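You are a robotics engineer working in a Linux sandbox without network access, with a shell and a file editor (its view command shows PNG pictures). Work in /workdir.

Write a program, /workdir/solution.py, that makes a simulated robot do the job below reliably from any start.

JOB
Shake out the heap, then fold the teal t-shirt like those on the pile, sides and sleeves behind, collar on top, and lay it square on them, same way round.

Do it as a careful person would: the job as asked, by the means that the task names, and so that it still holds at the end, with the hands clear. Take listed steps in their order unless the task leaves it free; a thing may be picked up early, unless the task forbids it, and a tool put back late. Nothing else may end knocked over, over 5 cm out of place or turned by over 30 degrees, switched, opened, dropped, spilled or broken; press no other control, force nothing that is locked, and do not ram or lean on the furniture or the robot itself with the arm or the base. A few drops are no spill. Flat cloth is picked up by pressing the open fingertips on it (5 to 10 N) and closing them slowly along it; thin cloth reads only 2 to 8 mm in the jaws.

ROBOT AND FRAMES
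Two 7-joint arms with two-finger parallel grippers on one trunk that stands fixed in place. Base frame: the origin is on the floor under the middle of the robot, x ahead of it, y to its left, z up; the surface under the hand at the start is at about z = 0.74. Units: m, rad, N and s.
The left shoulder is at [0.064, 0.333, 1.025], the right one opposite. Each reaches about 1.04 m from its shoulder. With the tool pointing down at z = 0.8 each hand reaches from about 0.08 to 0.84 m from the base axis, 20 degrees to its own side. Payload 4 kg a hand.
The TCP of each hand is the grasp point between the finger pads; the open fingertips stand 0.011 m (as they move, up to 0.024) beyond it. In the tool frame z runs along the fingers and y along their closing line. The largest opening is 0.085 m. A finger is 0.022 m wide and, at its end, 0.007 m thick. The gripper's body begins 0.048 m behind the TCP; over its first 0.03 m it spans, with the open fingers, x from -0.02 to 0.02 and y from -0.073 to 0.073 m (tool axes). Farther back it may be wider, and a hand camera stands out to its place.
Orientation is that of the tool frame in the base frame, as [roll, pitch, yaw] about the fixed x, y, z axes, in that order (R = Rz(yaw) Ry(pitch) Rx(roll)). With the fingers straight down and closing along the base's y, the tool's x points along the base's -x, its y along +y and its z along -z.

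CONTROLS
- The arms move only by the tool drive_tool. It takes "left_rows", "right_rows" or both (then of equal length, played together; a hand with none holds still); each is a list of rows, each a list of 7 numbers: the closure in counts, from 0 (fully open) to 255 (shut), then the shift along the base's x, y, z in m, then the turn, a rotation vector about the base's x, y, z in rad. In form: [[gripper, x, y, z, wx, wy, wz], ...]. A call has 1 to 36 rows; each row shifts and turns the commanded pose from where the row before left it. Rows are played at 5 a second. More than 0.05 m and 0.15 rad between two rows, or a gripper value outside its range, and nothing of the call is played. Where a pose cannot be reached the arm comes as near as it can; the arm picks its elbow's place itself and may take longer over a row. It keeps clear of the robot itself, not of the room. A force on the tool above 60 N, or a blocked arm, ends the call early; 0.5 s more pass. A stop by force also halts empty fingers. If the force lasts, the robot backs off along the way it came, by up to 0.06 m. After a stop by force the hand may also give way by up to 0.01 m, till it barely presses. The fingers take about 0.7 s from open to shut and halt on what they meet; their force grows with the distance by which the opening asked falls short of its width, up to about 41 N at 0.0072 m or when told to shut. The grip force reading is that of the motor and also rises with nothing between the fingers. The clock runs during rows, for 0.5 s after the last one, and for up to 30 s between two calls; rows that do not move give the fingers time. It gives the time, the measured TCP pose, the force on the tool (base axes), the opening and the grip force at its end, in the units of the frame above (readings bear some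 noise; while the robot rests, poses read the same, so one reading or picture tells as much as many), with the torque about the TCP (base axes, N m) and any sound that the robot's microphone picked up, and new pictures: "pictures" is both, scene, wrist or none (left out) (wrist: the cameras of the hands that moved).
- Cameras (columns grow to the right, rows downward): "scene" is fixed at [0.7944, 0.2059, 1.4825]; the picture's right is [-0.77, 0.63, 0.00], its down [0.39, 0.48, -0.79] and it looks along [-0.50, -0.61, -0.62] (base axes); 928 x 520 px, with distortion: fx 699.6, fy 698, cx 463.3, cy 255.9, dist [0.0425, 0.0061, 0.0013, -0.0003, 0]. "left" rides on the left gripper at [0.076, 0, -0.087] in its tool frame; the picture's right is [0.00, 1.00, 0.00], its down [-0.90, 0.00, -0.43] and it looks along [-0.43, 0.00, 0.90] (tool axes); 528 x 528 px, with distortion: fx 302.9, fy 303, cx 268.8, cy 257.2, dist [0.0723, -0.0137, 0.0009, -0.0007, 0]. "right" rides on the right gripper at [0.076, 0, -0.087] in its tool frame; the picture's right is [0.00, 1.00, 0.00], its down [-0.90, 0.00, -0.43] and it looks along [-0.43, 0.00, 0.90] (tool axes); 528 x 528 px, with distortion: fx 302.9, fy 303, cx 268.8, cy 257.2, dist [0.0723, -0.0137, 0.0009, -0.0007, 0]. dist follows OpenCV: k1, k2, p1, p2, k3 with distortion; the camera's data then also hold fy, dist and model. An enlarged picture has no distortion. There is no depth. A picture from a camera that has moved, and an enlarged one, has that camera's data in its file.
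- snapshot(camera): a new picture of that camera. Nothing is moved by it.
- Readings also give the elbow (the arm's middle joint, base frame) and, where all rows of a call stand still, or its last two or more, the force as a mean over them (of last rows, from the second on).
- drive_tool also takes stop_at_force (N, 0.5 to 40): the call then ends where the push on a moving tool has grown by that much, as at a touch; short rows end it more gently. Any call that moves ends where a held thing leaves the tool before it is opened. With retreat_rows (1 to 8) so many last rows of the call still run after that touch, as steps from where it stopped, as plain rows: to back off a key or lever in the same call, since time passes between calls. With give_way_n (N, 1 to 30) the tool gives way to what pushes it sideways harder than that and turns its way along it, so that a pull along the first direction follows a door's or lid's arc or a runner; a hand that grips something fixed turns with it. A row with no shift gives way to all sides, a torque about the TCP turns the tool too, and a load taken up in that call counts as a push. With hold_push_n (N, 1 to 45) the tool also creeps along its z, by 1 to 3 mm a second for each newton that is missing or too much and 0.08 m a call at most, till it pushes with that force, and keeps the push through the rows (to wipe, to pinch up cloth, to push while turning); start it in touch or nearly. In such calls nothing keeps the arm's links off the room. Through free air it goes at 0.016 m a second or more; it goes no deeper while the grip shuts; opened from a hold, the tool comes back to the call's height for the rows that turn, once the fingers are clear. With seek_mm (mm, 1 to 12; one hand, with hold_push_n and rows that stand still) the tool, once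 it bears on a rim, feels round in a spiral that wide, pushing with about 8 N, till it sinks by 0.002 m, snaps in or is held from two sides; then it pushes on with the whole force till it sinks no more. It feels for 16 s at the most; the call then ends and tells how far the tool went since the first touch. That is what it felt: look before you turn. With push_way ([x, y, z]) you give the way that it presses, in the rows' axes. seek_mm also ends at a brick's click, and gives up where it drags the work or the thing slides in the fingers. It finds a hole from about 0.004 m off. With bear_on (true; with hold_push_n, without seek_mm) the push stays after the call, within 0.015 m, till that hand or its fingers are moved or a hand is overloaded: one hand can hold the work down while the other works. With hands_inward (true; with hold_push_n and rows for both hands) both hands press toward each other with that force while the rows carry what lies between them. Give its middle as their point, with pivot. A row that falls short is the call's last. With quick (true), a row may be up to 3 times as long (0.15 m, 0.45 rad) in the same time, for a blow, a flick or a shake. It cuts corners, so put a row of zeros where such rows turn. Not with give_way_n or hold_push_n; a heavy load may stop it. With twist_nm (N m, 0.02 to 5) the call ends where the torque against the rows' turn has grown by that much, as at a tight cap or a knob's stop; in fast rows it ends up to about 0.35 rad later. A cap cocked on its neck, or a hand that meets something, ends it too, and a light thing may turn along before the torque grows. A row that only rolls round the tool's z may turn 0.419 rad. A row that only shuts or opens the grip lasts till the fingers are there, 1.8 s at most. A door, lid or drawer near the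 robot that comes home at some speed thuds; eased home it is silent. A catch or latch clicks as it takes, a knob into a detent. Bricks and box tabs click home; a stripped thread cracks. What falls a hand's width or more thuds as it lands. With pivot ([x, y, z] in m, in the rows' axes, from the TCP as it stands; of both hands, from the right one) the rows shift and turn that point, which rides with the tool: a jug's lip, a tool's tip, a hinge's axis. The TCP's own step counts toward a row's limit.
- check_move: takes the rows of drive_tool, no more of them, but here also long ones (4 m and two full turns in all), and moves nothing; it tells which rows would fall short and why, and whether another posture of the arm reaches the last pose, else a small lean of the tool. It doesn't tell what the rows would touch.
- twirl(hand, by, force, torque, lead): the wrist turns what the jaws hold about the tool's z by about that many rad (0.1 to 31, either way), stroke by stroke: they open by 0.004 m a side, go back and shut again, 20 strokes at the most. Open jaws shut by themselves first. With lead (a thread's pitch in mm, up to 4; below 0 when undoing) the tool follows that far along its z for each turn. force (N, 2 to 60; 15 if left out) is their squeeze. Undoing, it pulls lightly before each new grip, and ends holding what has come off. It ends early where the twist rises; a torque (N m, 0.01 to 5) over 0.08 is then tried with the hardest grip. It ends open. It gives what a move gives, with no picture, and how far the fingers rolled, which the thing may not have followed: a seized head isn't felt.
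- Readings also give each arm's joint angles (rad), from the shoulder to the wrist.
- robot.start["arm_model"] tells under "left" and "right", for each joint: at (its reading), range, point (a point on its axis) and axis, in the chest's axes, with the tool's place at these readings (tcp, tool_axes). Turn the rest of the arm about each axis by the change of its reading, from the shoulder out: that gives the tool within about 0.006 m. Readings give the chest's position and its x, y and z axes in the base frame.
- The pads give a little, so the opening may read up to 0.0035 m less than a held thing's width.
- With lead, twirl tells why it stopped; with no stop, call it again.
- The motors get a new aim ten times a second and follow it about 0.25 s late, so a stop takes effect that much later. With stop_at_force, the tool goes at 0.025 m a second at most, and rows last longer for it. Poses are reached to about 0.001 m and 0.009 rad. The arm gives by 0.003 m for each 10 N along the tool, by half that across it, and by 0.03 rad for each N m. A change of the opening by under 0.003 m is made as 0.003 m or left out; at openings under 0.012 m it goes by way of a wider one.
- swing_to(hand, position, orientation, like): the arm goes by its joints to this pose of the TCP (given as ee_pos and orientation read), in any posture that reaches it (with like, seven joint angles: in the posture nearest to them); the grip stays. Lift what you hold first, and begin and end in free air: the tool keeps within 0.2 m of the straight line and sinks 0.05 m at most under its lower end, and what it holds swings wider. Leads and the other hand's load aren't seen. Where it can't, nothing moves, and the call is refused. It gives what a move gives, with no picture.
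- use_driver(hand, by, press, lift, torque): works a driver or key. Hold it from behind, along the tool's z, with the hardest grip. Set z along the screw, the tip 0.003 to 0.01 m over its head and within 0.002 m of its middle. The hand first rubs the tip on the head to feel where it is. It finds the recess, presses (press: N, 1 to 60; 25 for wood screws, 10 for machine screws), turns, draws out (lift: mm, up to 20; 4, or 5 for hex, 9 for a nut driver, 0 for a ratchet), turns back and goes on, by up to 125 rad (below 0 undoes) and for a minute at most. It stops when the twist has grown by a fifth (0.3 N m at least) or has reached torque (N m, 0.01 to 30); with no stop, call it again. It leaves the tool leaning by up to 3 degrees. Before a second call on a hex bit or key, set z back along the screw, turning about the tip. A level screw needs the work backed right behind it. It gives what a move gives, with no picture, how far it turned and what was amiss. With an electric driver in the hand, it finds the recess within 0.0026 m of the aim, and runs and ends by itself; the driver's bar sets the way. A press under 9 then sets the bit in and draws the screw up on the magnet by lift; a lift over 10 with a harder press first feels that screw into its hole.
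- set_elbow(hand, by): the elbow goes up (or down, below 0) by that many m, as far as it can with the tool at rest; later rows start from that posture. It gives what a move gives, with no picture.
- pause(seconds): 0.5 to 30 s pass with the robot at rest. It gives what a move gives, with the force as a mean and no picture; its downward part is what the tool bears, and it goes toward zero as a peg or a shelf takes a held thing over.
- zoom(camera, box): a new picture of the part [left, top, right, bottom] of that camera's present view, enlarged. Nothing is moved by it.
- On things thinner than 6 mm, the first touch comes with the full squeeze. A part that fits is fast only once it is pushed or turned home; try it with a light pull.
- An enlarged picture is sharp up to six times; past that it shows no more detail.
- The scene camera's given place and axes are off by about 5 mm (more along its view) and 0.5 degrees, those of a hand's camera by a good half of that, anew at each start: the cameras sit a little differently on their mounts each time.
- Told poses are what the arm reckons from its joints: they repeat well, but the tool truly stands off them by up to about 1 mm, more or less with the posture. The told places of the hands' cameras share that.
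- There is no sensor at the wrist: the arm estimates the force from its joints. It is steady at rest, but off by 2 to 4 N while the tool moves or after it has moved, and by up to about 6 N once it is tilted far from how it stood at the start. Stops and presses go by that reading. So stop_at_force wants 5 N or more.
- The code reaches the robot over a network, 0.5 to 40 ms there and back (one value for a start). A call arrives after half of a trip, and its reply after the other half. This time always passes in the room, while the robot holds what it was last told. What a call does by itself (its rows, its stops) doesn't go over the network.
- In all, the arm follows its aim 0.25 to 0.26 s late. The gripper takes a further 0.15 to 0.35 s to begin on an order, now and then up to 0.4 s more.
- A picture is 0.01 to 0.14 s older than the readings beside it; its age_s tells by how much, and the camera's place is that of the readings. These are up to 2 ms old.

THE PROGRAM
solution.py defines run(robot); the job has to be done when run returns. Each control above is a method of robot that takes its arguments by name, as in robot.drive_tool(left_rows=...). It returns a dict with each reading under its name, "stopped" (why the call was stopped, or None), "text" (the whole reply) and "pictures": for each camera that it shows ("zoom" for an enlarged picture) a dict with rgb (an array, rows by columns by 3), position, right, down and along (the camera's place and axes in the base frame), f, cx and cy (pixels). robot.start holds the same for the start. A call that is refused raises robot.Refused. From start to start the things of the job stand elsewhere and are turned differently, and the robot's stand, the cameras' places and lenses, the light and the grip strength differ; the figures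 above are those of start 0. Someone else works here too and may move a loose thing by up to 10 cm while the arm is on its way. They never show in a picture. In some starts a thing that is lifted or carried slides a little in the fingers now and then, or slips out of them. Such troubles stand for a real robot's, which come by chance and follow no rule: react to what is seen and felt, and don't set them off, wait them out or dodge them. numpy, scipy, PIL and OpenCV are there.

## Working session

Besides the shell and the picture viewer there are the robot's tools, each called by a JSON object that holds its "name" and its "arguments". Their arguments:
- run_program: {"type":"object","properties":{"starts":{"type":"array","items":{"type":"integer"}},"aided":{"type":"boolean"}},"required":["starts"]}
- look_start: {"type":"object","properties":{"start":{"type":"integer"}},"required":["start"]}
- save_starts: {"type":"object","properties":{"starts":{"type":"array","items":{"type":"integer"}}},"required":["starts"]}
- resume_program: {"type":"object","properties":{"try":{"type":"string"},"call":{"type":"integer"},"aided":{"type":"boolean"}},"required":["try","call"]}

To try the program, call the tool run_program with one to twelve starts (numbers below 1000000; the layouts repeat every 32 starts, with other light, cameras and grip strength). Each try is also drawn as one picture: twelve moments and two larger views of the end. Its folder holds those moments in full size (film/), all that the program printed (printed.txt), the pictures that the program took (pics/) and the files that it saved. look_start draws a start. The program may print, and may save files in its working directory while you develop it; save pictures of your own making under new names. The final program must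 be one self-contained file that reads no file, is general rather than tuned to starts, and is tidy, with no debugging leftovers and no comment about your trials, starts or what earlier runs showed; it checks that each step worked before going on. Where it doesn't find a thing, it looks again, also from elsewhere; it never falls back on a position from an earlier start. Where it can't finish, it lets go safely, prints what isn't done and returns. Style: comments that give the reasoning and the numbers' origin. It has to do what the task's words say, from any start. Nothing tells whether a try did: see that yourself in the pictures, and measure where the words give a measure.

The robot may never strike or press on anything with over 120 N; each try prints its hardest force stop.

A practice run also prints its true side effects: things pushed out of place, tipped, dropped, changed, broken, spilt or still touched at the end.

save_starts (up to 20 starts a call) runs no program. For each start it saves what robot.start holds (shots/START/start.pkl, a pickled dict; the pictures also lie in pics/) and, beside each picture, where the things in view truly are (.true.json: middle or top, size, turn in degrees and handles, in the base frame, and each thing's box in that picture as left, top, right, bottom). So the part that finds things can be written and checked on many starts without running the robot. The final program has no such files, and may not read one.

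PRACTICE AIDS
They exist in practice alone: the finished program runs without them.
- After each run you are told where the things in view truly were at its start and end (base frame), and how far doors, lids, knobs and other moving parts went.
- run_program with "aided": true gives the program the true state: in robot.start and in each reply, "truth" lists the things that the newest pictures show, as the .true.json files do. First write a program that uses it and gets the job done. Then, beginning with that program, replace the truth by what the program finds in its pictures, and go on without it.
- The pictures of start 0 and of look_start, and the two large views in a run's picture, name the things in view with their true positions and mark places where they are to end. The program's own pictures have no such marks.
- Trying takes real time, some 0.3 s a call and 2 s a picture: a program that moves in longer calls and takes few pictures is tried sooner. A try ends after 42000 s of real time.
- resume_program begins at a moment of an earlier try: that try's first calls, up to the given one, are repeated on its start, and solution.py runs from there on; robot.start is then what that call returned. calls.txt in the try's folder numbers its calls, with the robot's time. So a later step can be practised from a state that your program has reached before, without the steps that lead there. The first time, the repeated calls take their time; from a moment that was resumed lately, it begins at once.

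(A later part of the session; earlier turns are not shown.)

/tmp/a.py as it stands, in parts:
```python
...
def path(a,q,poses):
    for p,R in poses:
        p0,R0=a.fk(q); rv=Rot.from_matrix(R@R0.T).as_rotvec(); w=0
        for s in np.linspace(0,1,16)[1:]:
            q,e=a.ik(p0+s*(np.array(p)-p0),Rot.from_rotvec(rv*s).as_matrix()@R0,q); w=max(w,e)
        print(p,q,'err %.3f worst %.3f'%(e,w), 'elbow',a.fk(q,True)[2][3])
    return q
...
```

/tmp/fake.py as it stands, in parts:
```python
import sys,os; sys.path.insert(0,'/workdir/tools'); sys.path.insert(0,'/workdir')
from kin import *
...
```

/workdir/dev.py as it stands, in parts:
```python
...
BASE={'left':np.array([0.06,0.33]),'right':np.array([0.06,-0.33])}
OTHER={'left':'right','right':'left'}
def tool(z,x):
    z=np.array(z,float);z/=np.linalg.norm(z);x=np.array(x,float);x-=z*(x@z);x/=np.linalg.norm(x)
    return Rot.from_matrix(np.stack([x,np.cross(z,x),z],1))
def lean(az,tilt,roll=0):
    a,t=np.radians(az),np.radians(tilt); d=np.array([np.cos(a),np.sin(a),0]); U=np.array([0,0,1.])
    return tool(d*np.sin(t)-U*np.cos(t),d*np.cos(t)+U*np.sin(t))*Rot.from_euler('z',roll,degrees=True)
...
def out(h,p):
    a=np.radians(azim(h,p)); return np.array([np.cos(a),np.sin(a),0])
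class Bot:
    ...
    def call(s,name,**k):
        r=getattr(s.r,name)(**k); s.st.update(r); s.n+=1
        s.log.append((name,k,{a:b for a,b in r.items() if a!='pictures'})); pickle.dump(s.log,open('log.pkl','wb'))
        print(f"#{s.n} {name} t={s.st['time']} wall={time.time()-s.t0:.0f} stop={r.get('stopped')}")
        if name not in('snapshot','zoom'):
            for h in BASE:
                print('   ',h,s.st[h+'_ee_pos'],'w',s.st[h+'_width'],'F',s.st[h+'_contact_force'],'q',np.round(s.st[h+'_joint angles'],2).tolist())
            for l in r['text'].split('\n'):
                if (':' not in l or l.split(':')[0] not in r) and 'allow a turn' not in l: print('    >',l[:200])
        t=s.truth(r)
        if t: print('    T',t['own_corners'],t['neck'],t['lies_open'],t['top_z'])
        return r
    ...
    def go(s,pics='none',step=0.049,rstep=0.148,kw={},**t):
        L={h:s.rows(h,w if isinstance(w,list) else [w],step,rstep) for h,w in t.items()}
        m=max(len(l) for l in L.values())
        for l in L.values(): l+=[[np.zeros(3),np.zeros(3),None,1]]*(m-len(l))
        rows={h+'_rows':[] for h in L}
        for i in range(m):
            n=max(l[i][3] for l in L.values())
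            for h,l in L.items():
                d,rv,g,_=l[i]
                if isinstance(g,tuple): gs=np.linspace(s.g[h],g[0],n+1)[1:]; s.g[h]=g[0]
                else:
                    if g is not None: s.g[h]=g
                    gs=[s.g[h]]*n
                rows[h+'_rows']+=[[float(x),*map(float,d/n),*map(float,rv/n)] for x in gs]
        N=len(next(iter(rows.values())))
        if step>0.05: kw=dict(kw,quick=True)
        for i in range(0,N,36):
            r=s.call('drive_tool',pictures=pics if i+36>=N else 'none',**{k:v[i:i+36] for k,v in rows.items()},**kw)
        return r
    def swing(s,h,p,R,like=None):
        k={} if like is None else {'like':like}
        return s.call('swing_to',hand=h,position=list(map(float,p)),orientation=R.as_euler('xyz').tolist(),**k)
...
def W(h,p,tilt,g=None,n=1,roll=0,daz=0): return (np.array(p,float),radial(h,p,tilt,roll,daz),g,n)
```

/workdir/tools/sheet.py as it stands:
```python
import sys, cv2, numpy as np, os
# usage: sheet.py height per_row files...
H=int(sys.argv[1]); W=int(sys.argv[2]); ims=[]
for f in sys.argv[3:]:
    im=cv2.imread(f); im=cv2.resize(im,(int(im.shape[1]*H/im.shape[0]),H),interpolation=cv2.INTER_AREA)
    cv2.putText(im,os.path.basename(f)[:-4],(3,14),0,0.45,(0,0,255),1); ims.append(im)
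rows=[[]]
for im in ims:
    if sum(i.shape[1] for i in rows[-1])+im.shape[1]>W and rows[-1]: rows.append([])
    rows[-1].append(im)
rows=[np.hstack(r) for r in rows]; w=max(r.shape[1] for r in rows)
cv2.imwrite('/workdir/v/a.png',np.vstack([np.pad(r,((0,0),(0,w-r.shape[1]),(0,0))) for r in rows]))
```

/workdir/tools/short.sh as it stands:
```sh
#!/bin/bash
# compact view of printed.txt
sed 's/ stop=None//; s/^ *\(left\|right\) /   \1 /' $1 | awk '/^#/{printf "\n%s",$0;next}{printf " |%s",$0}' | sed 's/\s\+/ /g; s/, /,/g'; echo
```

```bash
cd /workdir
python3 - <<'E'
s=open('dev.py').read()
s=s.replace("def tool(z,x):","import builtins\ndef print(*a):\n    with open('log.txt','a') as f: builtins.print(*a,file=f)\ndef tool(z,x):",1)
open('dev.py','w').write(s)
E
cat > solution.py <<'E'
import sys,os; sys.path.insert(0,'/workdir')
from dev import *
SG={'left':1,'right':-1}
def high(h,z=1.7): return W(h,[0.6,0.2*SG[h],z],90)
def at(h,r,z,tilt,az=44,**k):
    a=-np.radians(az)*SG[h]; return W(h,[*(BASE[h]+r*np.array([np.cos(a),np.sin(a)])),z],tilt,**k)
def take(b,h,f):
    z=f()[2]
    b.go(**{h:at(h,0.57,max(z,0.9),90,32)},pics='both')
    b.go(**{h:at(h,0.57,max(z,0.9),90,50)},pics='both')
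    p=f()+[0,0,0.015]; u=out(h,p); p[2]=max(p[2],0.86)
    b.go(**{h:[W(h,p-0.13*u,90),W(h,p+0.005*u,90)]},pics='both')
    b.go(**{h:W(h,p+0.005*u+[0,0,0.001],90,255)},pics='both')
def swap(b,new):
    old=OTHER[new]
    b.go(**{new:[W(new,[0.62,0.0,1.2],90),W(new,[0.62,0.15*SG[new],1.4],90),high(new,1.55),high(new)],
            old:[W(old,[0.62,0.27*SG[old],1.55],90),W(old,[0.62,0.25*SG[old],1.42],65),W(old,[0.6,0.3*SG[old],1.35],55,0),at(old,0.57,1.25,90,25)]},pics='both')
def lay(b,y0,d,mode):
    both=lambda x,z,t,g=None,n=1:{h:W(h,[x,y0+SG[h]*d/2,z],t,g,n) for h in SG}
    seq=lambda *a:{h:[x[h] for x in a] for h in SG}
    b.go(**both(0.56,1.52,70),pics='both')
    b.go(**seq(both(0.56,1.40,70),both(0.56,1.52,70),both(0.56,1.40,70),both(0.56,1.52,70),both(0.56,1.52,70,None,2)),step=0.149,rstep=0.44,pics='both')
    if mode==0:
        b.go(**seq(both(0.5,1.5,65),both(0.8,1.35,65),both(0.72,1.05,45)),step=0.149,rstep=0.44,pics='both')
        b.go(**seq(both(0.45,0.86,15),both(0.3,0.80,0),both(0.28,0.79,0)),pics='both'); x=0.28; t=0
    if mode==1:
        b.go(**seq(both(0.76,1.46,70),both(0.76,1.2,55)),pics='both')
        b.go(**seq(both(0.5,0.9,20),both(0.3,0.80,0),both(0.28,0.79,0)),pics='both'); x=0.28; t=0
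    if mode==2:
        b.go(**seq(both(0.42,1.45,55),both(0.4,1.2,25)),pics='both')
        b.go(**seq(both(0.65,0.9,25),both(0.85,0.80,45),both(0.87,0.79,45)),pics='both'); x=0.87; t=45
    b.go(**seq(both(x,0.791,t,0),both(x-t*0.002,0.95,t),both(0.55,1.33,27)),pics='both')
    b.go(**both(0.45,1.25,10),pics='both')
def pinch(b,h,p,to):
    c=np.array(b.T['centre']); p=np.array(p); u=(c-p)*[1,1,0]; u/=np.linalg.norm(u); top=p[2]; p=p+0.03*u; p[2]=top+0.03
    r=np.linalg.norm(p[:2]-BASE[h]); t=0 if r<0.68 else 25
    b.go(**{h:W(h,p+[0,0,0.1],t)},pics='both')
    b.go(**{h:W(h,p,t)})
    b.go(**{h:W(h,p-[0,0,0.04],t)},kw=dict(stop_at_force=6),pics='wrist')
    b.g[h]=255
    b.call('drive_tool',**{h+'_rows':[[255,0,0,0,0,0,0]]},hold_push_n=7,pictures='both')
    b.go(**{h:W(h,p+0.09*u+[0,0,0.06],t)},pics='both')
    b.go(**{h:W(h,p+to*u,t)},pics='both')
    b.go(**{h:[W(h,p+to*u+[0,0,0.001],t,0),W(h,p+to*u+[0,0,0.1],t),W(h,[0.55,p[1],1.2],20)]},pics='both')
def run(robot):
    b=Bot(robot); s=int(os.getcwd().split('start')[-1])
    b.call('drive_tool',**{h+'_rows':[[0,0,0,0,0,0,np.pi/8]]*8 for h in SG})
    b.swing('left',*at('left',0.57,1.25,60,15)[:2],[0,0.3,0,1.2,0,1.2,0])
    b.swing('right',[0.58,-0.3,1.1],lean(0,15),[0,0.3,0,1.2,0,1.2,0])
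    c=np.array(b.T['centre']); n=np.array(b.T['neck']); p=c+0.65*(n-c); p[2]=0.84
    b.go(right=[W('right',p+[0,0,0.1],0),W('right',p,0)])
    b.go(right=[W('right',p+[0,0,0.001],0,255),W('right',[0.6,-0.2,1.2],25),high('right')],pics='both')
    C=lambda i:np.array(b.T['own_corners'][i])
    plan={27:'A0',31:'A1',28:'A2',24:'A1',30:'B0',29:'B1',7:'B2',19:'B1',3:'C0',11:'C1',20:'D',4:'D'}[s]
    y0={27:-0.18,31:-0.16,28:-0.17,24:-0.17}.get(s,-0.05)
    if plan[0]=='A':
        i=int(np.argmax([C(0)@-out('left',C(0)),C(1)@-out('left',C(0))]))
        take(b,'left',lambda:C(i)); swap(b,'left'); take(b,'right',lambda:C(1-i))
        lay(b,y0,0.45,int(plan[1]))
    if plan[0]=='B':
        i=2+int(np.argmax([C(2)@-out('left',C(2)),C(3)@-out('left',C(2))]))
        take(b,'left',lambda:C(i)); swap(b,'left'); take(b,'right',lambda:C(5-i))
        lay(b,y0,0.68,int(plan[1]))
    if plan[0]=='C':
        i=int(np.argmin([C(0)[2],C(1)[2]]))
        take(b,'left',lambda:C(i)); swap(b,'left')
        i=2+int(np.argmin([C(2)[2],C(3)[2]]))
        take(b,'right',lambda:C(i)); swap(b,'right'); take(b,'left',lambda:C(5-i))
        lay(b,y0,0.68,int(plan[1])); return
    if plan=='D':
        b.go(right=[W('right',[0.78,-0.2,1.3],55),W('right',[0.5,-0.2,0.95],20),W('right',[0.3,-0.2,0.82],0)],pics='both')
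        b.go(right=[W('right',[0.3,-0.2,0.821],0,0),W('right',[0.3,-0.2,1.0],0),W('right',[0.55,-0.2,1.3],25)],pics='both')
        for i in range(3): pinch(b,'right',C(i),0.15)
        return
    i=int(np.argmin([np.linalg.norm(C(i)[:2]-[0.45,-0.3]) for i in range(4)]))
    pinch(b,'right',C(i),0.16)
E
python3 /tmp/fake.py 30 27 28 3 20 >/dev/null; grep -h "worst" /tmp/start*/log.txt | sort | awk '{print $4, $9}' | sort | uniq -c | sort -k2 | tail -8
```

```text
      1 0.051 
      1 0.063 
      2 0.086 
      1 0.087 
      1 0.090 
      1 0.091 
      1 0.093 
      1 0.099 
```

{"name": "run_program", "arguments": {"starts": [27,31,28,24,30,29,7,19,3,11,20,4], "aided": true}}

```text
start 27: the program ran to its end; ended at 61 s after 27 calls; force stops 0; side effects: none; picture: runs/007_start27/film.png
truly, at the start (base frame, m): teal t-shirt middle [0.626, -0.295, 0.786], its own corners (two of the hem, then the upper outer ends) [[0.518, -0.289, 0.742], [0.555, -0.295, 0.741], [0.548, -0.366, 0.77], [0.543, -0.352, 0.744]], the middle of its top edge [0.688, -0.296, 0.818], 13% lying open; folded teal t-shirt middle [0.407, 0.275, 0.775], turned -89.0 degrees; folded teal t-shirt middle [0.425, 0.268, 0.755], turned -92.0 degrees; stock board middle [0.416, 0.271, 0.743], turned -91.0 degrees
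truly, at the end (base frame, m): teal t-shirt middle [0.627, -0.295, 0.784], its own corners (two of the hem, then the upper outer ends) [[0.518, -0.289, 0.742], [0.555, -0.295, 0.741], [0.548, -0.366, 0.771], [0.544, -0.352, 0.744]], the middle of its top edge [0.696, -0.297, 0.812], 13% lying open; folded teal t-shirt middle [0.407, 0.275, 0.775], turned -89.0 degrees; folded teal t-shirt middle [0.425, 0.268, 0.755], turned -92.0 degrees; stock board middle [0.416, 0.271, 0.743], turned -91.0 degrees

start 31: the program ran to its end; ended at 55 s after 27 calls; force stops 0; side effects: none; picture: runs/007_start31/film.png
truly, at the start (base frame, m): teal t-shirt middle [0.569, -0.274, 0.786], its own corners (two of the hem, then the upper outer ends) [[0.469, -0.236, 0.742], [0.501, -0.253, 0.741], [0.474, -0.318, 0.77], [0.474, -0.304, 0.744]], the middle of its top edge [0.629, -0.293, 0.818], 12% lying open; folded teal t-shirt middle [0.435, 0.303, 0.775], turned -96.0 degrees; folded teal t-shirt middle [0.45, 0.289, 0.755], turned -98.0 degrees; stock board middle [0.442, 0.298, 0.743], turned -97.0 degrees
truly, at the end (base frame, m): teal t-shirt middle [0.571, -0.274, 0.784], its own corners (two of the hem, then the upper outer ends) [[0.469, -0.236, 0.742], [0.501, -0.253, 0.741], [0.475, -0.318, 0.771], [0.474, -0.304, 0.744]], the middle of its top edge [0.637, -0.295, 0.81], 13% lying open; folded teal t-shirt middle [0.435, 0.303, 0.775], turned -96.0 degrees; folded teal t-shirt middle [0.45, 0.289, 0.755], turned -98.0 degrees; stock board middle [0.442, 0.298, 0.743], turned -97.0 degrees

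start 28: the program ran to its end; ended at 65 s after 27 calls; force stops 0; side effects: none; picture: runs/007_start28/film.png
truly, at the start (base frame, m): teal t-shirt middle [0.658, -0.366, 0.786], its own corners (two of the hem, then the upper outer ends) [[0.581, -0.291, 0.742], [0.604, -0.319, 0.741], [0.553, -0.368, 0.77], [0.559, -0.355, 0.744]], the middle of its top edge [0.705, -0.407, 0.818], 12% lying open; folded teal t-shirt middle [0.475, 0.291, 0.775], turned -99.0 degrees; folded teal t-shirt middle [0.49, 0.28, 0.755], turned -102.0 degrees
truly, at the end (base frame, m): teal t-shirt middle [0.66, -0.367, 0.783], its own corners (two of the hem, then the upper outer ends) [[0.581, -0.29, 0.742], [0.604, -0.319, 0.741], [0.553, -0.369, 0.771], [0.558, -0.355, 0.744]], the middle of its top edge [0.712, -0.413, 0.808], 13% lying open; folded teal t-shirt middle [0.49, 0.28, 0.755], turned -102.0 degrees; folded teal t-shirt middle [0.475, 0.291, 0.775], turned -99.0 degrees; stock board middle [0.483, 0.285, 0.743], turned -100.0 degrees

start 24: the program ran to its end; ended at 60 s after 27 calls; force stops 0; side effects: none; picture: runs/007_start24/film.png
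truly, at the start (base frame, m): teal t-shirt middle [0.582, -0.292, 0.786], its own corners (two of the hem, then the upper outer ends) [[0.487, -0.242, 0.742], [0.517, -0.262, 0.741], [0.482, -0.324, 0.77], [0.484, -0.31, 0.744]], the middle of its top edge [0.638, -0.318, 0.819], 12% lying open; folded teal t-shirt middle [0.491, 0.279, 0.775], turned -108.0 degrees; folded teal t-shirt middle [0.502, 0.277, 0.755], turned -110.0 degrees; stock board middle [0.497, 0.273, 0.743], turned -109.0 degrees
truly, at the end (base frame, m): teal t-shirt middle [0.584, -0.292, 0.783], its own corners (two of the hem, then the upper outer ends) [[0.487, -0.242, 0.742], [0.517, -0.262, 0.741], [0.483, -0.325, 0.771], [0.484, -0.31, 0.744]], the middle of its top edge [0.648, -0.321, 0.808], 13% lying open; folded teal t-shirt middle [0.491, 0.279, 0.775], turned -108.0 degrees; folded teal t-shirt middle [0.502, 0.277, 0.755], turned -110.0 degrees; stock board middle [0.497, 0.273, 0.743], turned -109.0 degrees

start 30: the program ran to its end; ended at 66 s after 27 calls; force stops 0; side effects: none; picture: runs/007_start30/film.png
truly, at the start (base frame, m): teal t-shirt middle [0.588, -0.261, 0.786], its own corners (two of the hem, then the upper outer ends) [[0.502, -0.197, 0.742], [0.529, -0.222, 0.741], [0.485, -0.277, 0.77], [0.488, -0.263, 0.744]], the middle of its top edge [0.64, -0.296, 0.818], 13% lying open; folded teal t-shirt middle [0.422, 0.263, 0.775], turned -80.0 degrees; folded teal t-shirt middle [0.438, 0.267, 0.755], turned -82.0 degrees; stock board middle [0.431, 0.26, 0.743], turned -81.0 degrees
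truly, at the end (base frame, m): teal t-shirt middle [0.59, -0.262, 0.783], its own corners (two of the hem, then the upper outer ends) [[0.502, -0.196, 0.742], [0.529, -0.222, 0.741], [0.485, -0.278, 0.772], [0.488, -0.263, 0.744]], the middle of its top edge [0.649, -0.301, 0.807], 13% lying open; folded teal t-shirt middle [0.422, 0.263, 0.775], turned -80.0 degrees; folded teal t-shirt middle [0.438, 0.267, 0.755], turned -82.0 degrees; stock board middle [0.431, 0.26, 0.743], turned -81.0 degrees

start 29: the program ran to its end; ended at 63 s after 27 calls; force stops 0; side effects: none; picture: runs/007_start29/film.png
truly, at the start (base frame, m): teal t-shirt middle [0.636, -0.277, 0.786], its own corners (two of the hem, then the upper outer ends) [[0.529, -0.275, 0.742], [0.566, -0.28, 0.741], [0.562, -0.351, 0.77], [0.557, -0.337, 0.744]], the middle of its top edge [0.699, -0.276, 0.818], 13% lying open; folded teal t-shirt middle [0.495, 0.226, 0.775], turned -89.0 degrees; folded teal t-shirt middle [0.513, 0.22, 0.755], turned -92.0 degrees; stock board middle [0.503, 0.222, 0.743], turned -90.0 degrees
truly, at the end (base frame, m): teal t-shirt middle [0.638, -0.277, 0.784], its own corners (two of the hem, then the upper outer ends) [[0.529, -0.275, 0.742], [0.566, -0.28, 0.741], [0.562, -0.351, 0.771], [0.557, -0.337, 0.744]], the middle of its top edge [0.707, -0.276, 0.81], 13% lying open; folded teal t-shirt middle [0.495, 0.226, 0.775], turned -89.0 degrees; folded teal t-shirt middle [0.513, 0.22, 0.755], turned -92.0 degrees; stock board middle [0.503, 0.222, 0.743], turned -90.0 degrees

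start 7: the program ran to its end; ended at 64 s after 27 calls; force stops 0; side effects: none; picture: runs/007_start7/film.png
truly, at the start (base frame, m): teal t-shirt middle [0.619, -0.316, 0.786], its own corners (two of the hem, then the upper outer ends) [[0.515, -0.289, 0.742], [0.549, -0.302, 0.741], [0.529, -0.37, 0.77], [0.527, -0.356, 0.744]], the middle of its top edge [0.68, -0.329, 0.819], 12% lying open; folded teal t-shirt middle [0.476, 0.23, 0.775], turned -91.0 degrees; folded teal t-shirt middle [0.493, 0.22, 0.755], turned -94.0 degrees; stock board middle [0.484, 0.225, 0.743], turned -92.0 degrees
truly, at the end (base frame, m): teal t-shirt middle [0.62, -0.316, 0.784], its own corners (two of the hem, then the upper outer ends) [[0.515, -0.289, 0.742], [0.549, -0.302, 0.741], [0.529, -0.37, 0.771], [0.527, -0.356, 0.744]], the middle of its top edge [0.689, -0.331, 0.81], 13% lying open; folded teal t-shirt middle [0.476, 0.23, 0.775], turned -91.0 degrees; folded teal t-shirt middle [0.493, 0.22, 0.755], turned -94.0 degrees; stock board middle [0.484, 0.225, 0.743], turned -92.0 degrees

start 19: the program ran to its end; ended at 64 s after 27 calls; force stops 0; side effects: none; picture: runs/007_start19/film.png
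truly, at the start (base frame, m): teal t-shirt middle [0.559, -0.269, 0.786], its own corners (two of the hem, then the upper outer ends) [[0.452, -0.255, 0.742], [0.488, -0.264, 0.741], [0.477, -0.334, 0.77], [0.473, -0.321, 0.744]], the middle of its top edge [0.621, -0.274, 0.818], 12% lying open; folded teal t-shirt middle [0.445, 0.224, 0.775], turned -96.0 degrees; folded teal t-shirt middle [0.46, 0.21, 0.755], turned -99.0 degrees; stock board middle [0.452, 0.219, 0.743], turned -98.0 degrees
truly, at the end (base frame, m): teal t-shirt middle [0.56, -0.269, 0.784], its own corners (two of the hem, then the upper outer ends) [[0.452, -0.255, 0.742], [0.488, -0.264, 0.741], [0.477, -0.334, 0.77], [0.473, -0.321, 0.744]], the middle of its top edge [0.628, -0.274, 0.812], 13% lying open; folded teal t-shirt middle [0.445, 0.224, 0.775], turned -96.0 degrees; folded teal t-shirt middle [0.46, 0.21, 0.755], turned -99.0 degrees; stock board middle [0.452, 0.219, 0.743], turned -98.0 degrees

start 3: the program ran to its end; ended at 63 s after 25 calls; force stops 3, the hardest at 67 N; side effects: none; picture: runs/007_start3/film.png
truly, at the start (base frame, m): teal t-shirt middle [0.615, -0.325, 0.786], its own corners (two of the hem, then the upper outer ends) [[0.515, -0.285, 0.742], [0.548, -0.303, 0.741], [0.52, -0.368, 0.77], [0.52, -0.354, 0.744]], the middle of its top edge [0.675, -0.345, 0.818], 13% lying open; folded teal t-shirt middle [0.422, 0.207, 0.775], turned -91.0 degrees; folded teal t-shirt middle [0.439, 0.198, 0.755], turned -94.0 degrees; stock board middle [0.43, 0.203, 0.743], turned -92.0 degrees
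truly, at the end (base frame, m): teal t-shirt middle [0.617, -0.325, 0.784], its own corners (two of the hem, then the upper outer ends) [[0.515, -0.285, 0.742], [0.548, -0.303, 0.741], [0.52, -0.368, 0.771], [0.52, -0.354, 0.744]], the middle of its top edge [0.683, -0.347, 0.809], 13% lying open; folded teal t-shirt middle [0.422, 0.207, 0.775], turned -91.0 degrees; folded teal t-shirt middle [0.439, 0.198, 0.755], turned -94.0 degrees; stock board middle [0.43, 0.203, 0.743], turned -92.0 degrees

start 11: the program ran to its end; ended at 64 s after 25 calls; force stops 1, the hardest at 65 N; side effects: none; picture: runs/007_start11/film.png
truly, at the start (base frame, m): teal t-shirt middle [0.636, -0.307, 0.786], its own corners (two of the hem, then the upper outer ends) [[0.529, -0.297, 0.742], [0.565, -0.305, 0.741], [0.556, -0.375, 0.77], [0.552, -0.362, 0.744]], the middle of its top edge [0.698, -0.31, 0.819], 12% lying open; folded teal t-shirt middle [0.423, 0.196, 0.775], turned -84.0 degrees; folded teal t-shirt middle [0.44, 0.196, 0.755], turned -86.0 degrees; stock board middle [0.432, 0.193, 0.743], turned -85.0 degrees
truly, at the end (base frame, m): teal t-shirt middle [0.641, -0.309, 0.783], its own corners (two of the hem, then the upper outer ends) [[0.528, -0.297, 0.742], [0.565, -0.305, 0.741], [0.558, -0.381, 0.774], [0.552, -0.361, 0.743]], the middle of its top edge [0.717, -0.312, 0.801], 13% lying open; folded teal t-shirt middle [0.423, 0.196, 0.775], turned -84.0 degrees; folded teal t-shirt middle [0.44, 0.196, 0.755], turned -86.0 degrees; stock board middle [0.432, 0.193, 0.743], turned -85.0 degrees

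start 20: the program ran to its end; ended at 65 s after 28 calls; force stops 0; side effects: shop tee is still touched; picture: runs/007_start20/film.png
truly, at the start (base frame, m): teal t-shirt middle [0.619, -0.295, 0.786], its own corners (two of the hem, then the upper outer ends) [[0.546, -0.216, 0.742], [0.568, -0.245, 0.741], [0.515, -0.292, 0.77], [0.521, -0.279, 0.744]], the middle of its top edge [0.664, -0.338, 0.818], 13% lying open; folded teal t-shirt middle [0.52, 0.2, 0.775], turned -98.0 degrees; folded teal t-shirt middle [0.535, 0.188, 0.755], turned -100.0 degrees; stock board middle [0.527, 0.195, 0.743], turned -99.0 degrees
truly, at the end (base frame, m): teal t-shirt middle [0.806, -0.419, 0.781], its own corners (two of the hem, then the upper outer ends) [[0.709, -0.245, 0.753], [0.742, -0.37, 0.754], [0.739, -0.382, 0.801], [0.749, -0.421, 0.796]], the middle of its top edge [0.807, -0.483, 0.778], 14% lying open

start 4: the program ran to its end; ended at 64 s after 28 calls; force stops 1, the hardest at 60 N; side effects: none; picture: runs/007_start4/film.png
truly, at the start (base frame, m): teal t-shirt middle [0.533, -0.398, 0.786], its own corners (two of the hem, then the upper outer ends) [[0.427, -0.38, 0.742], [0.463, -0.39, 0.741], [0.449, -0.459, 0.77], [0.446, -0.446, 0.744]], the middle of its top edge [0.595, -0.405, 0.819], 13% lying open; folded teal t-shirt middle [0.411, 0.213, 0.775], turned -97.0 degrees; folded teal t-shirt middle [0.426, 0.199, 0.755], turned -99.0 degrees; stock board middle [0.418, 0.208, 0.743], turned -98.0 degrees
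truly, at the end (base frame, m): teal t-shirt middle [0.84, -0.37, 0.769], its own corners (two of the hem, then the upper outer ends) [[0.688, -0.356, 0.742], [0.766, -0.361, 0.741], [0.782, -0.535, 0.741], [0.746, -0.42, 0.742]], the middle of its top edge [0.925, -0.419, 0.759], 18% lying open
```

```bash
cd /workdir; tools/short.sh runs/007_start27/log.txt | sed -n 2,8p | cut -c1-420; for s in 27 31 28 24 30 29 7 19 3 11 20 4; do grep -A2 "^#5 " runs/007_start$s/log.txt | tail -1 | cut -c1-60;  done; grep -h "stop=stopped" runs/007_start*/log.txt | cut -c1-200; grep "^#" runs/007_start20/log.txt | cut -d' ' -f1,3,4 | tr '\n' ';'
```

```text
#1 drive_tool t=3.5 wall=8 | left [0.3738,-0.0406,1.0616] w 0.0853 F [1.2,2.1,1.1] q [1.51,0.62,1.22,1.29,-0.58,1.6,-0.38] | right [0.3133,-0.3371,1.0651] w 0.0853 F [0.1,0.9,0.3] q [-0.02,-0.13,0.01,1.92,0.0,1.36,0.03] | T [[0.518,-0.289,0.742],[0.555,-0.295,0.741],[0.548,-0.366,0.77],[0.543,-0.352,0.744]] [0.688,-0.296,0.818] 0.13 0.881
#2 swing_to t=7.7 wall=22 | left [0.6106,0.1819,1.2496] w 0.0853 F [1.2,0.2,1.2] q [0.32,-0.02,0.06,1.72,0.0,0.39,0.0] | right [0.3133,-0.3371,1.0651] w 0.0853 F [0.5,0.8,-0.1] q [-0.02,-0.13,0.01,1.92,0.0,1.36,0.03] | T [[0.518,-0.289,0.742],[0.555,-0.295,0.741],[0.548,-0.366,0.77],[0.543,-0.352,0.744]] [0.688,-0.296,0.818] 0.13 0.881
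#3 swing_to t=10.0 wall=29 | left [0.6108,0.182,1.2496] w 0.0853 F [2.2,0.9,1.7] q [0.32,-0.02,0.06,1.72,0.0,0.39,0.0] | right [0.5807,-0.2997,1.0996] w 0.0853 F [0.7,-0.3,-0.1] q [0.05,0.31,-0.02,1.34,0.02,1.23,-0.07] | T [[0.518,-0.289,0.742],[0.555,-0.295,0.741],[0.548,-0.366,0.77],[0.543,-0.352,0.744]] [0.688,-0.296,0.818] 0.13 0.881
#4 drive_tool t=12.0 wall=102 | left [0.6106,0.1822,1.2499] w 0.0853 F [1.3,1.6,3.1] q [0.32,-0.02,0.06,1.72,0.0,0.39,0.0] | right [0.6658,-0.2961,0.841] w 0.0853 F [0.8,0.1,0.0] q [0.05,0.88,-0.02,1.15,0.02,1.11,-0.01] | T [[0.518,-0.289,0.742],[0.555,-0.295,0.741],[0.548,-0.366,0.771],[0.543,-0.352,0.744]] [0.695,-0.297,0.812] 0.13 0.868
#5 drive_tool t=16.7 wall=350 | left [0.6106,0.1822,1.2499] w 0.0853 F [0.9,1.8,3.7] q [0.32,-0.02,0.06,1.72,0.0,0.39,0.0] | right [0.5988,-0.1997,1.7013] w 0.0 F [0.2,-1.8,-1.7] q [0.18,0.17,-0.09,0.43,0.04,0.97,-0.0] | T [[0.518,-0.289,0.742],[0.555,-0.295,0.741],[0.548,-0.366,0.771],[0.544,-0.352,0.744]] [0.696,-0.297,0.812] 0.13 0.869
#6 drive_tool t=21.4 wall=370 | left [0.5427,0.0281,0.9011] w 0.0853 F [1.0,0.2,4.6] q [0.89,1.22,0.41,2.4,-0.18,-1.95,-0.46] | right [0.5995,-0.1996,1.7002] w 0.0 F [1.3,-2.1,-0.4] q [0.18,0.17,-0.09,0.43,0.04,0.97,-0.0] | T [[0.518,-0.289,0.742],[0.555,-0.295,0.741],[0.548,-0.366,0.771],[0.544,-0.352,0.744]] [0.696,-0.297,0.812] 0.13 0.869
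#7 drive_tool t=22.9 wall=377 | left [0.4265,-0.1066,0.8993] w 0.0853 F [0.5,1.0,2.0] q [1.14,1.21,0.32,2.39,-0.16,-1.96,-0.37] | right [0.5996,-0.1997,1.7001] w 0.0 F [1.3,-1.7,-0.3] q [0.18,0.17,-0.09,0.43,0.04,0.97,-0.0] | T [[0.518,-0.289,0.742],[0.555,-0.295,0.741],[0.548,-0.366,0.771],[0.544,-0.352,0.744]] [0.696,-0.297,0.812] 0.13 0.869
    right [0.5988, -0.1997, 1.7013] w 0.0 F [0.2, -1.8, -1.7
    right [0.6002, -0.2003, 1.7003] w 0.0 F [-0.7, 0.8, 0.5]
    right [0.6016, -0.1993, 1.7002] w 0.0 F [0.1, -3.4, -1.3
    right [0.5997, -0.2001, 1.7005] w 0.0 F [1.3, 1.0, -1.2]
    right [0.5992, -0.1992, 1.7] w 0.0 F [3.0, 2.4, -0.6] q 
    right [0.6, -0.2003, 1.6999] w 0.0 F [-2.4, 1.1, 0.4] q 
    right [0.6014, -0.1992, 1.6997] w 0.0 F [1.3, -1.2, 0.8]
    right [0.6003, -0.1997, 1.7] w 0.0 F [1.7, 1.8, 1.0] q [
    right [0.5999, -0.1995, 1.7001] w 0.0 F [0.1, -2.2, 2.7]
    right [0.6022, -0.1989, 1.6992] w 0.0 F [-2.8, 3.2, -4.6
    right [0.6005, -0.1997, 1.6998] w 0.0 F [-2.2, 0.6, -2.2
    right [0.6003, -0.1993, 1.7008] w 0.0 F [0.0, 0.4, 2.2] 
#14 drive_tool t=43.5 wall=625 stop=stopped in row 1 (right hand): the arm was blocked (upper arm on something outside); the commanded pose is now the measured one
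#15 drive_tool t=45.2 wall=633 stop=stopped in row 1 (right hand): the arm was blocked (upper arm on something outside); the commanded pose is now the measured one
#17 drive_tool t=51.8 wall=656 stop=stopped in row 4 (right hand): the force on the tool passed its limit at 65 N (the readings are from after the stop) (hand on the other arm); the commanded pose is 
#18 drive_tool t=53.1 wall=664 stop=stopped in row 3 (right hand): the arm was blocked (hand on the other arm); the commanded pose is now the measured one
#20 drive_tool t=56.0 wall=682 stop=stopped in row 2 (right hand): the arm was blocked (hand on the other arm); the commanded pose is now the measured one
#14 drive_tool t=45.9 wall=550 stop=stopped in row 1 (right hand): the arm was blocked (upper arm on something outside); the commanded pose is now the measured one
#15 drive_tool t=46.8 wall=556 stop=stopped in row 1 (right hand): the arm was blocked (upper arm on something outside); the commanded pose is now the measured one
#17 drive_tool t=50.1 wall=573 stop=stopped in row 2 (right hand): the arm was blocked (upper arm on something outside); the commanded pose is now the measured one
#18 drive_tool t=52.4 wall=584 stop=stopped in row 1 (right hand): the arm was blocked (upper arm on something outside); the commanded pose is now the measured one
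#22 drive_tool t=57.9 wall=606 stop=stopped in row 2 (right hand): the arm was blocked (upper arm on something outside); the commanded pose is now the measured one
#26 drive_tool t=62.0 wall=624 stop=stopped in row 1 (right hand): the arm was blocked (upper arm on something outside); the commanded pose is now the measured one
#27 drive_tool t=63.6 wall=630 stop=stopped in row 2 (right hand): the arm was blocked (upper arm on something outside); the commanded pose is now the measured one
#10 drive_tool t=30.1 wall=566 stop=stopped in row 1 (right hand): the force on the tool changed by as much as was asked; the commanded pose now lies on the row's line, as far along as the tool got
#17 drive_tool t=44.4 wall=1025 stop=stopped in row 1 (right hand): the force on the tool changed by as much as was asked; the commanded pose now lies on the row's line, as far along as the tool got
#24 drive_tool t=59.0 wall=1664 stop=stopped in row 1 (right hand): the force on the tool changed by as much as was asked; the commanded pose now lies on the row's line, as far along as the tool got
#28 drive_tool t=65.4 wall=1987 stop=stopped in row 3 (right hand): the arm was blocked (hand on something outside); the commanded pose is now the measured one
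#14 drive_tool t=44.6 wall=440 stop=stopped in row 1 (right hand): the arm was blocked (upper arm on something outside); the commanded pose is now the measured one
#16 drive_tool t=47.2 wall=458 stop=stopped in row 1 (right hand): the arm was blocked (upper arm on something outside); the commanded pose is now the measured one
#17 drive_tool t=48.1 wall=465 stop=stopped in row 1 (right hand): the arm was blocked (upper arm on something outside); the commanded pose is now the measured one
#19 drive_tool t=51.4 wall=485 stop=stopped in row 2 (right hand): the arm was blocked (upper arm on something outside); the commanded pose is now the measured one
#22 drive_tool t=54.5 wall=501 stop=stopped in row 1 (right hand): the arm was blocked (upper arm on something outside); the commanded pose is now the measured one
#26 drive_tool t=59.3 wall=526 stop=stopped in row 2 (right hand): the arm was blocked (upper arm on something outside); the commanded pose is now the measured one
#27 drive_tool t=60.2 wall=533 stop=stopped in row 1 (right hand): the arm was blocked (upper arm on something outside); the commanded pose is now the measured one
#13 drive_tool t=43.7 wall=464 stop=stopped in row 3 (right hand): the arm was blocked (upper arm on something outside); the commanded pose is now the measured one
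#14 drive_tool t=44.6 wall=469 stop=stopped in row 2 (right hand): the arm was blocked (upper arm on something outside); the commanded pose is now the measured one
#16 drive_tool t=47.7 wall=488 stop=stopped in row 1 (right hand): the arm was blocked (upper arm on something outside); the commanded pose is now the measured one
#17 drive_tool t=48.7 wall=496 stop=stopped in row 1 (right hand): the arm was blocked (upper arm on something outside); the commanded pose is now the measured one
#18 drive_tool t=49.6 wall=505 stop=stopped in row 2 (right hand): the arm was blocked (upper arm on something outside); the commanded pose is now the measured one
#19 drive_tool t=50.5 wall=513 stop=stopped in row 2 (right hand): the arm was blocked (upper arm on something outside); the commanded pose is now the measured one
#21 drive_tool t=53.8 wall=529 stop=stopped in row 2 (right hand): the arm was blocked (upper arm on something outside); the commanded pose is now the measured one
#23 drive_tool t=55.4 wall=536 stop=stopped in row 1 (right hand): the arm was blocked (upper arm on something outside); the commanded pose is now the measured one
#25 drive_tool t=58.9 wall=551 stop=stopped in row 2 (right hand): the arm was blocked (upper arm on something outside); the commanded pose is now the measured one
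#26 drive_tool t=59.8 wall=556 stop=stopped in row 1 (right hand): the arm was blocked (upper arm on something outside); the commanded pose is now the measured one
#27 drive_tool t=60.7 wall=560 stop=stopped in row 2 (right hand): the arm was blocked (upper arm on something outside); the commanded pose is now the measured one
#13 drive_tool t=45.8 wall=502 stop=stopped in row 3 (right hand): the arm was blocked (upper arm on something outside); the commanded pose is now the measured one
#14 drive_tool t=47.5 wall=511 stop=stopped in row 1 (right hand): the arm was blocked (upper arm on something outside); the commanded pose is now the measured one
#15 drive_tool t=48.4 wall=518 stop=stopped in row 1 (right hand): the arm was blocked (upper arm on something outside); the commanded pose is now the measured one
#18 drive_tool t=51.9 wall=542 stop=stopped in row 2 (right hand): the arm was blocked (upper arm on something outside); the commanded pose is now the measured one
#19 drive_tool t=54.2 wall=552 stop=stopped in row 5 (right hand): the arm was blocked (upper arm on something outside); the commanded pose is now the measured one
#25 drive_tool t=63.3 wall=588 stop=stopped in row 2 (right hand): the arm was blocked (forearm on something outside); the commanded pose is now the measured one
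#26 drive_tool t=64.3 wall=593 stop=stopped in row 2 (right hand): the arm was blocked (forearm on something outside); the commanded pose is now the measured one
#27 drive_tool t=65.2 wall=598 stop=stopped in row 2 (right hand): the arm was blocked (forearm on something outside); the commanded pose is now the measured one
#13 drive_tool t=43.3 wall=538 stop=stopped in row 3 (right hand): the arm was blocked (upper arm on something outside); the commanded pose is now the measured one
#14 drive_tool t=45.0 wall=544 stop=stopped in row 2 (right hand): the arm was blocked (upper arm on something outside); the commanded pose is now the measured one
#15 drive_tool t=46.7 wall=553 stop=stopped in row 1 (right hand): the arm was blocked (upper arm on something outside); the commanded pose is now the measured one
#16 drive_tool t=47.6 wall=560 stop=stopped in row 1 (right hand): the arm was blocked (upper arm on something outside); the commanded pose is now the measured one
#19 drive_tool t=53.1 wall=591 stop=stopped in row 1 (right hand): the arm was blocked (upper arm on something outside); the commanded pose is now the measured one
#21 drive_tool t=55.8 wall=602 stop=stopped in row 2 (right hand): the arm was blocked (upper arm on something outside); the commanded pose is now the measured one
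#22 drive_tool t=56.7 wall=604 stop=stopped in row 1 (right hand): the arm was blocked (upper arm on something outside); the commanded pose is now the measured one
#23 drive_tool t=58.3 wall=609 stop=stopped in row 2 (right hand): the arm was blocked (upper arm on something outside); the commanded pose is now the measured one
#27 drive_tool t=63.2 wall=628 stop=stopped in row 1 (right hand): the arm was blocked (upper arm on something outside); the commanded pose is now the measured one
#17 drive_tool t=51.6 wall=651 stop=stopped in row 4 (right hand): the force on the tool passed its limit at 60 N (the readings are from after the stop) (hand on the other arm); the commanded pose is 
#18 drive_tool t=53.0 wall=659 stop=stopped in row 3 (right hand): the force on the tool passed its limit at 67 N (the readings are from after the stop) (hand on the other arm); the commanded pose is 
#19 drive_tool t=54.2 wall=665 stop=stopped in row 3 (right hand): the force on the tool passed its limit at 60 N (the readings are from after the stop) (hand on the other arm); the commanded pose is 
#14 drive_tool t=44.6 wall=499 stop=stopped in row 1 (right hand): the arm was blocked (upper arm on something outside); the commanded pose is now the measured one
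#15 drive_tool t=46.3 wall=510 stop=stopped in row 1 (right hand): the arm was blocked (upper arm on something outside); the commanded pose is now the measured one
#17 drive_tool t=49.9 wall=531 stop=stopped in row 1 (right hand): the arm was blocked (upper arm on something outside); the commanded pose is now the measured one
#18 drive_tool t=54.1 wall=555 stop=stopped in row 1 (right hand): the arm was blocked (upper arm on something outside); the commanded pose is now the measured one
#19 drive_tool t=55.8 wall=564 stop=stopped in row 2 (right hand): the arm was blocked (upper arm on something outside); the commanded pose is now the measured one
#20 drive_tool t=56.7 wall=570 stop=stopped in row 1 (right hand): the arm was blocked (upper arm on something outside); the commanded pose is now the measured one
#22 drive_tool t=59.2 wall=578 stop=stopped in row 2 (right hand): the arm was blocked (upper arm on something outside); the commanded pose is now the measured one
#23 drive_tool t=60.1 wall=581 stop=stopped in row 1 (right hand): the arm was blocked (upper arm on something outside); the commanded pose is now the measured one
#25 drive_tool t=63.5 wall=597 stop=stopped in row 2 (right hand): the arm was blocked (upper arm on something outside); the commanded pose is now the measured one
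#26 drive_tool t=64.4 wall=603 stop=stopped in row 1 (right hand): the arm was blocked (upper arm on something outside); the commanded pose is now the measured one
#27 drive_tool t=66.1 wall=611 stop=stopped in row 2 (right hand): the arm was blocked (upper arm on something outside); the commanded pose is now the measured one
#27 drive_tool t=55.0 wall=546 stop=stopped in row 1 (right hand): the arm was blocked (upper arm on something outside); the commanded pose is now the measured one
#10 drive_tool t=31.7 wall=564 stop=stopped in row 1 (right hand): the force on the tool changed by as much as was asked; the commanded pose now lies on the row's line, as far along as the tool got
#17 drive_tool t=45.3 wall=1010 stop=stopped in row 1 (right hand): the force on the tool changed by as much as was asked; the commanded pose now lies on the row's line, as far along as the tool got
#23 drive_tool t=55.6 wall=1603 stop=stopped in row 2 (right hand): the force on the tool passed its limit at 60 N (the readings are from after the stop); the commanded pose is now the measured one
#24 drive_tool t=56.7 wall=1652 stop=stopped in row 1 (right hand): the force on the tool changed by as much as was asked; the commanded pose now lies on the row's line, as far along as the tool got
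#13 drive_tool t=45.8 wall=599 stop=stopped in row 4 (right hand): the arm was blocked (upper arm on something outside); the commanded pose is now the measured one
#14 drive_tool t=47.4 wall=608 stop=stopped in row 2 (right hand): the arm was blocked (upper arm on something outside); the commanded pose is now the measured one
#15 drive_tool t=48.3 wall=614 stop=stopped in row 1 (right hand): the arm was blocked (upper arm on something outside); the commanded pose is now the measured one
#16 drive_tool t=50.0 wall=622 stop=stopped in row 1 (right hand): the arm was blocked (upper arm on something outside); the commanded pose is now the measured one
#17 drive_tool t=50.9 wall=629 stop=stopped in row 1 (right hand): the arm was blocked (upper arm on something outside); the commanded pose is now the measured one
#18 drive_tool t=52.6 wall=637 stop=stopped in row 2 (right hand): the arm was blocked (upper arm on something outside); the commanded pose is now the measured one
#19 drive_tool t=55.1 wall=648 stop=stopped in row 6 (right hand): the arm was blocked (upper arm on something outside); the commanded pose is now the measured one
#25 drive_tool t=62.2 wall=677 stop=stopped in row 3 (right hand): the arm was blocked (forearm on something outside); the commanded pose is now the measured one
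#26 drive_tool t=63.1 wall=682 stop=stopped in row 2 (right hand): the arm was blocked (forearm on something outside); the commanded pose is now the measured one
#27 drive_tool t=64.1 wall=687 stop=stopped in row 2 (right hand): the arm was blocked (forearm on something outside); the commanded pose is now the measured one
#1 t=3.5 wall=11;#2 t=8.1 wall=26;#3 t=10.1 wall=32;#4 t=12.1 wall=99;#5 t=16.6 wall=327;#6 t=22.1 wall=345;#7 t=25.3 wall=358;#8 t=27.6 wall=368;#9 t=28.8 wall=475;#10 t=30.1 wall=566;#11 t=33.1 wall=741;#12 t=34.3 wall=806;#13 t=35.2 wall=857;#14 t=39.0 wall=938;#15 t=41.9 wall=947;#16 t=43.1 wall=970;#17 t=44.4 wall=1025;#18 t=47.4 wall=1184;#19 t=49.3 wall=1288;#20 t=50.3 wall=1350;#21 t=53.5 wall=1515;#22 t=55.4 wall=1521;#23 t=56.6 wall=1549;#24 t=59.0 wall=1664;#25 t=62.1 wall=1804;#26 t=63.3 wall=1870;#27 t=64.4 wall=1934;#28 t=65.4 wall=1987;
```

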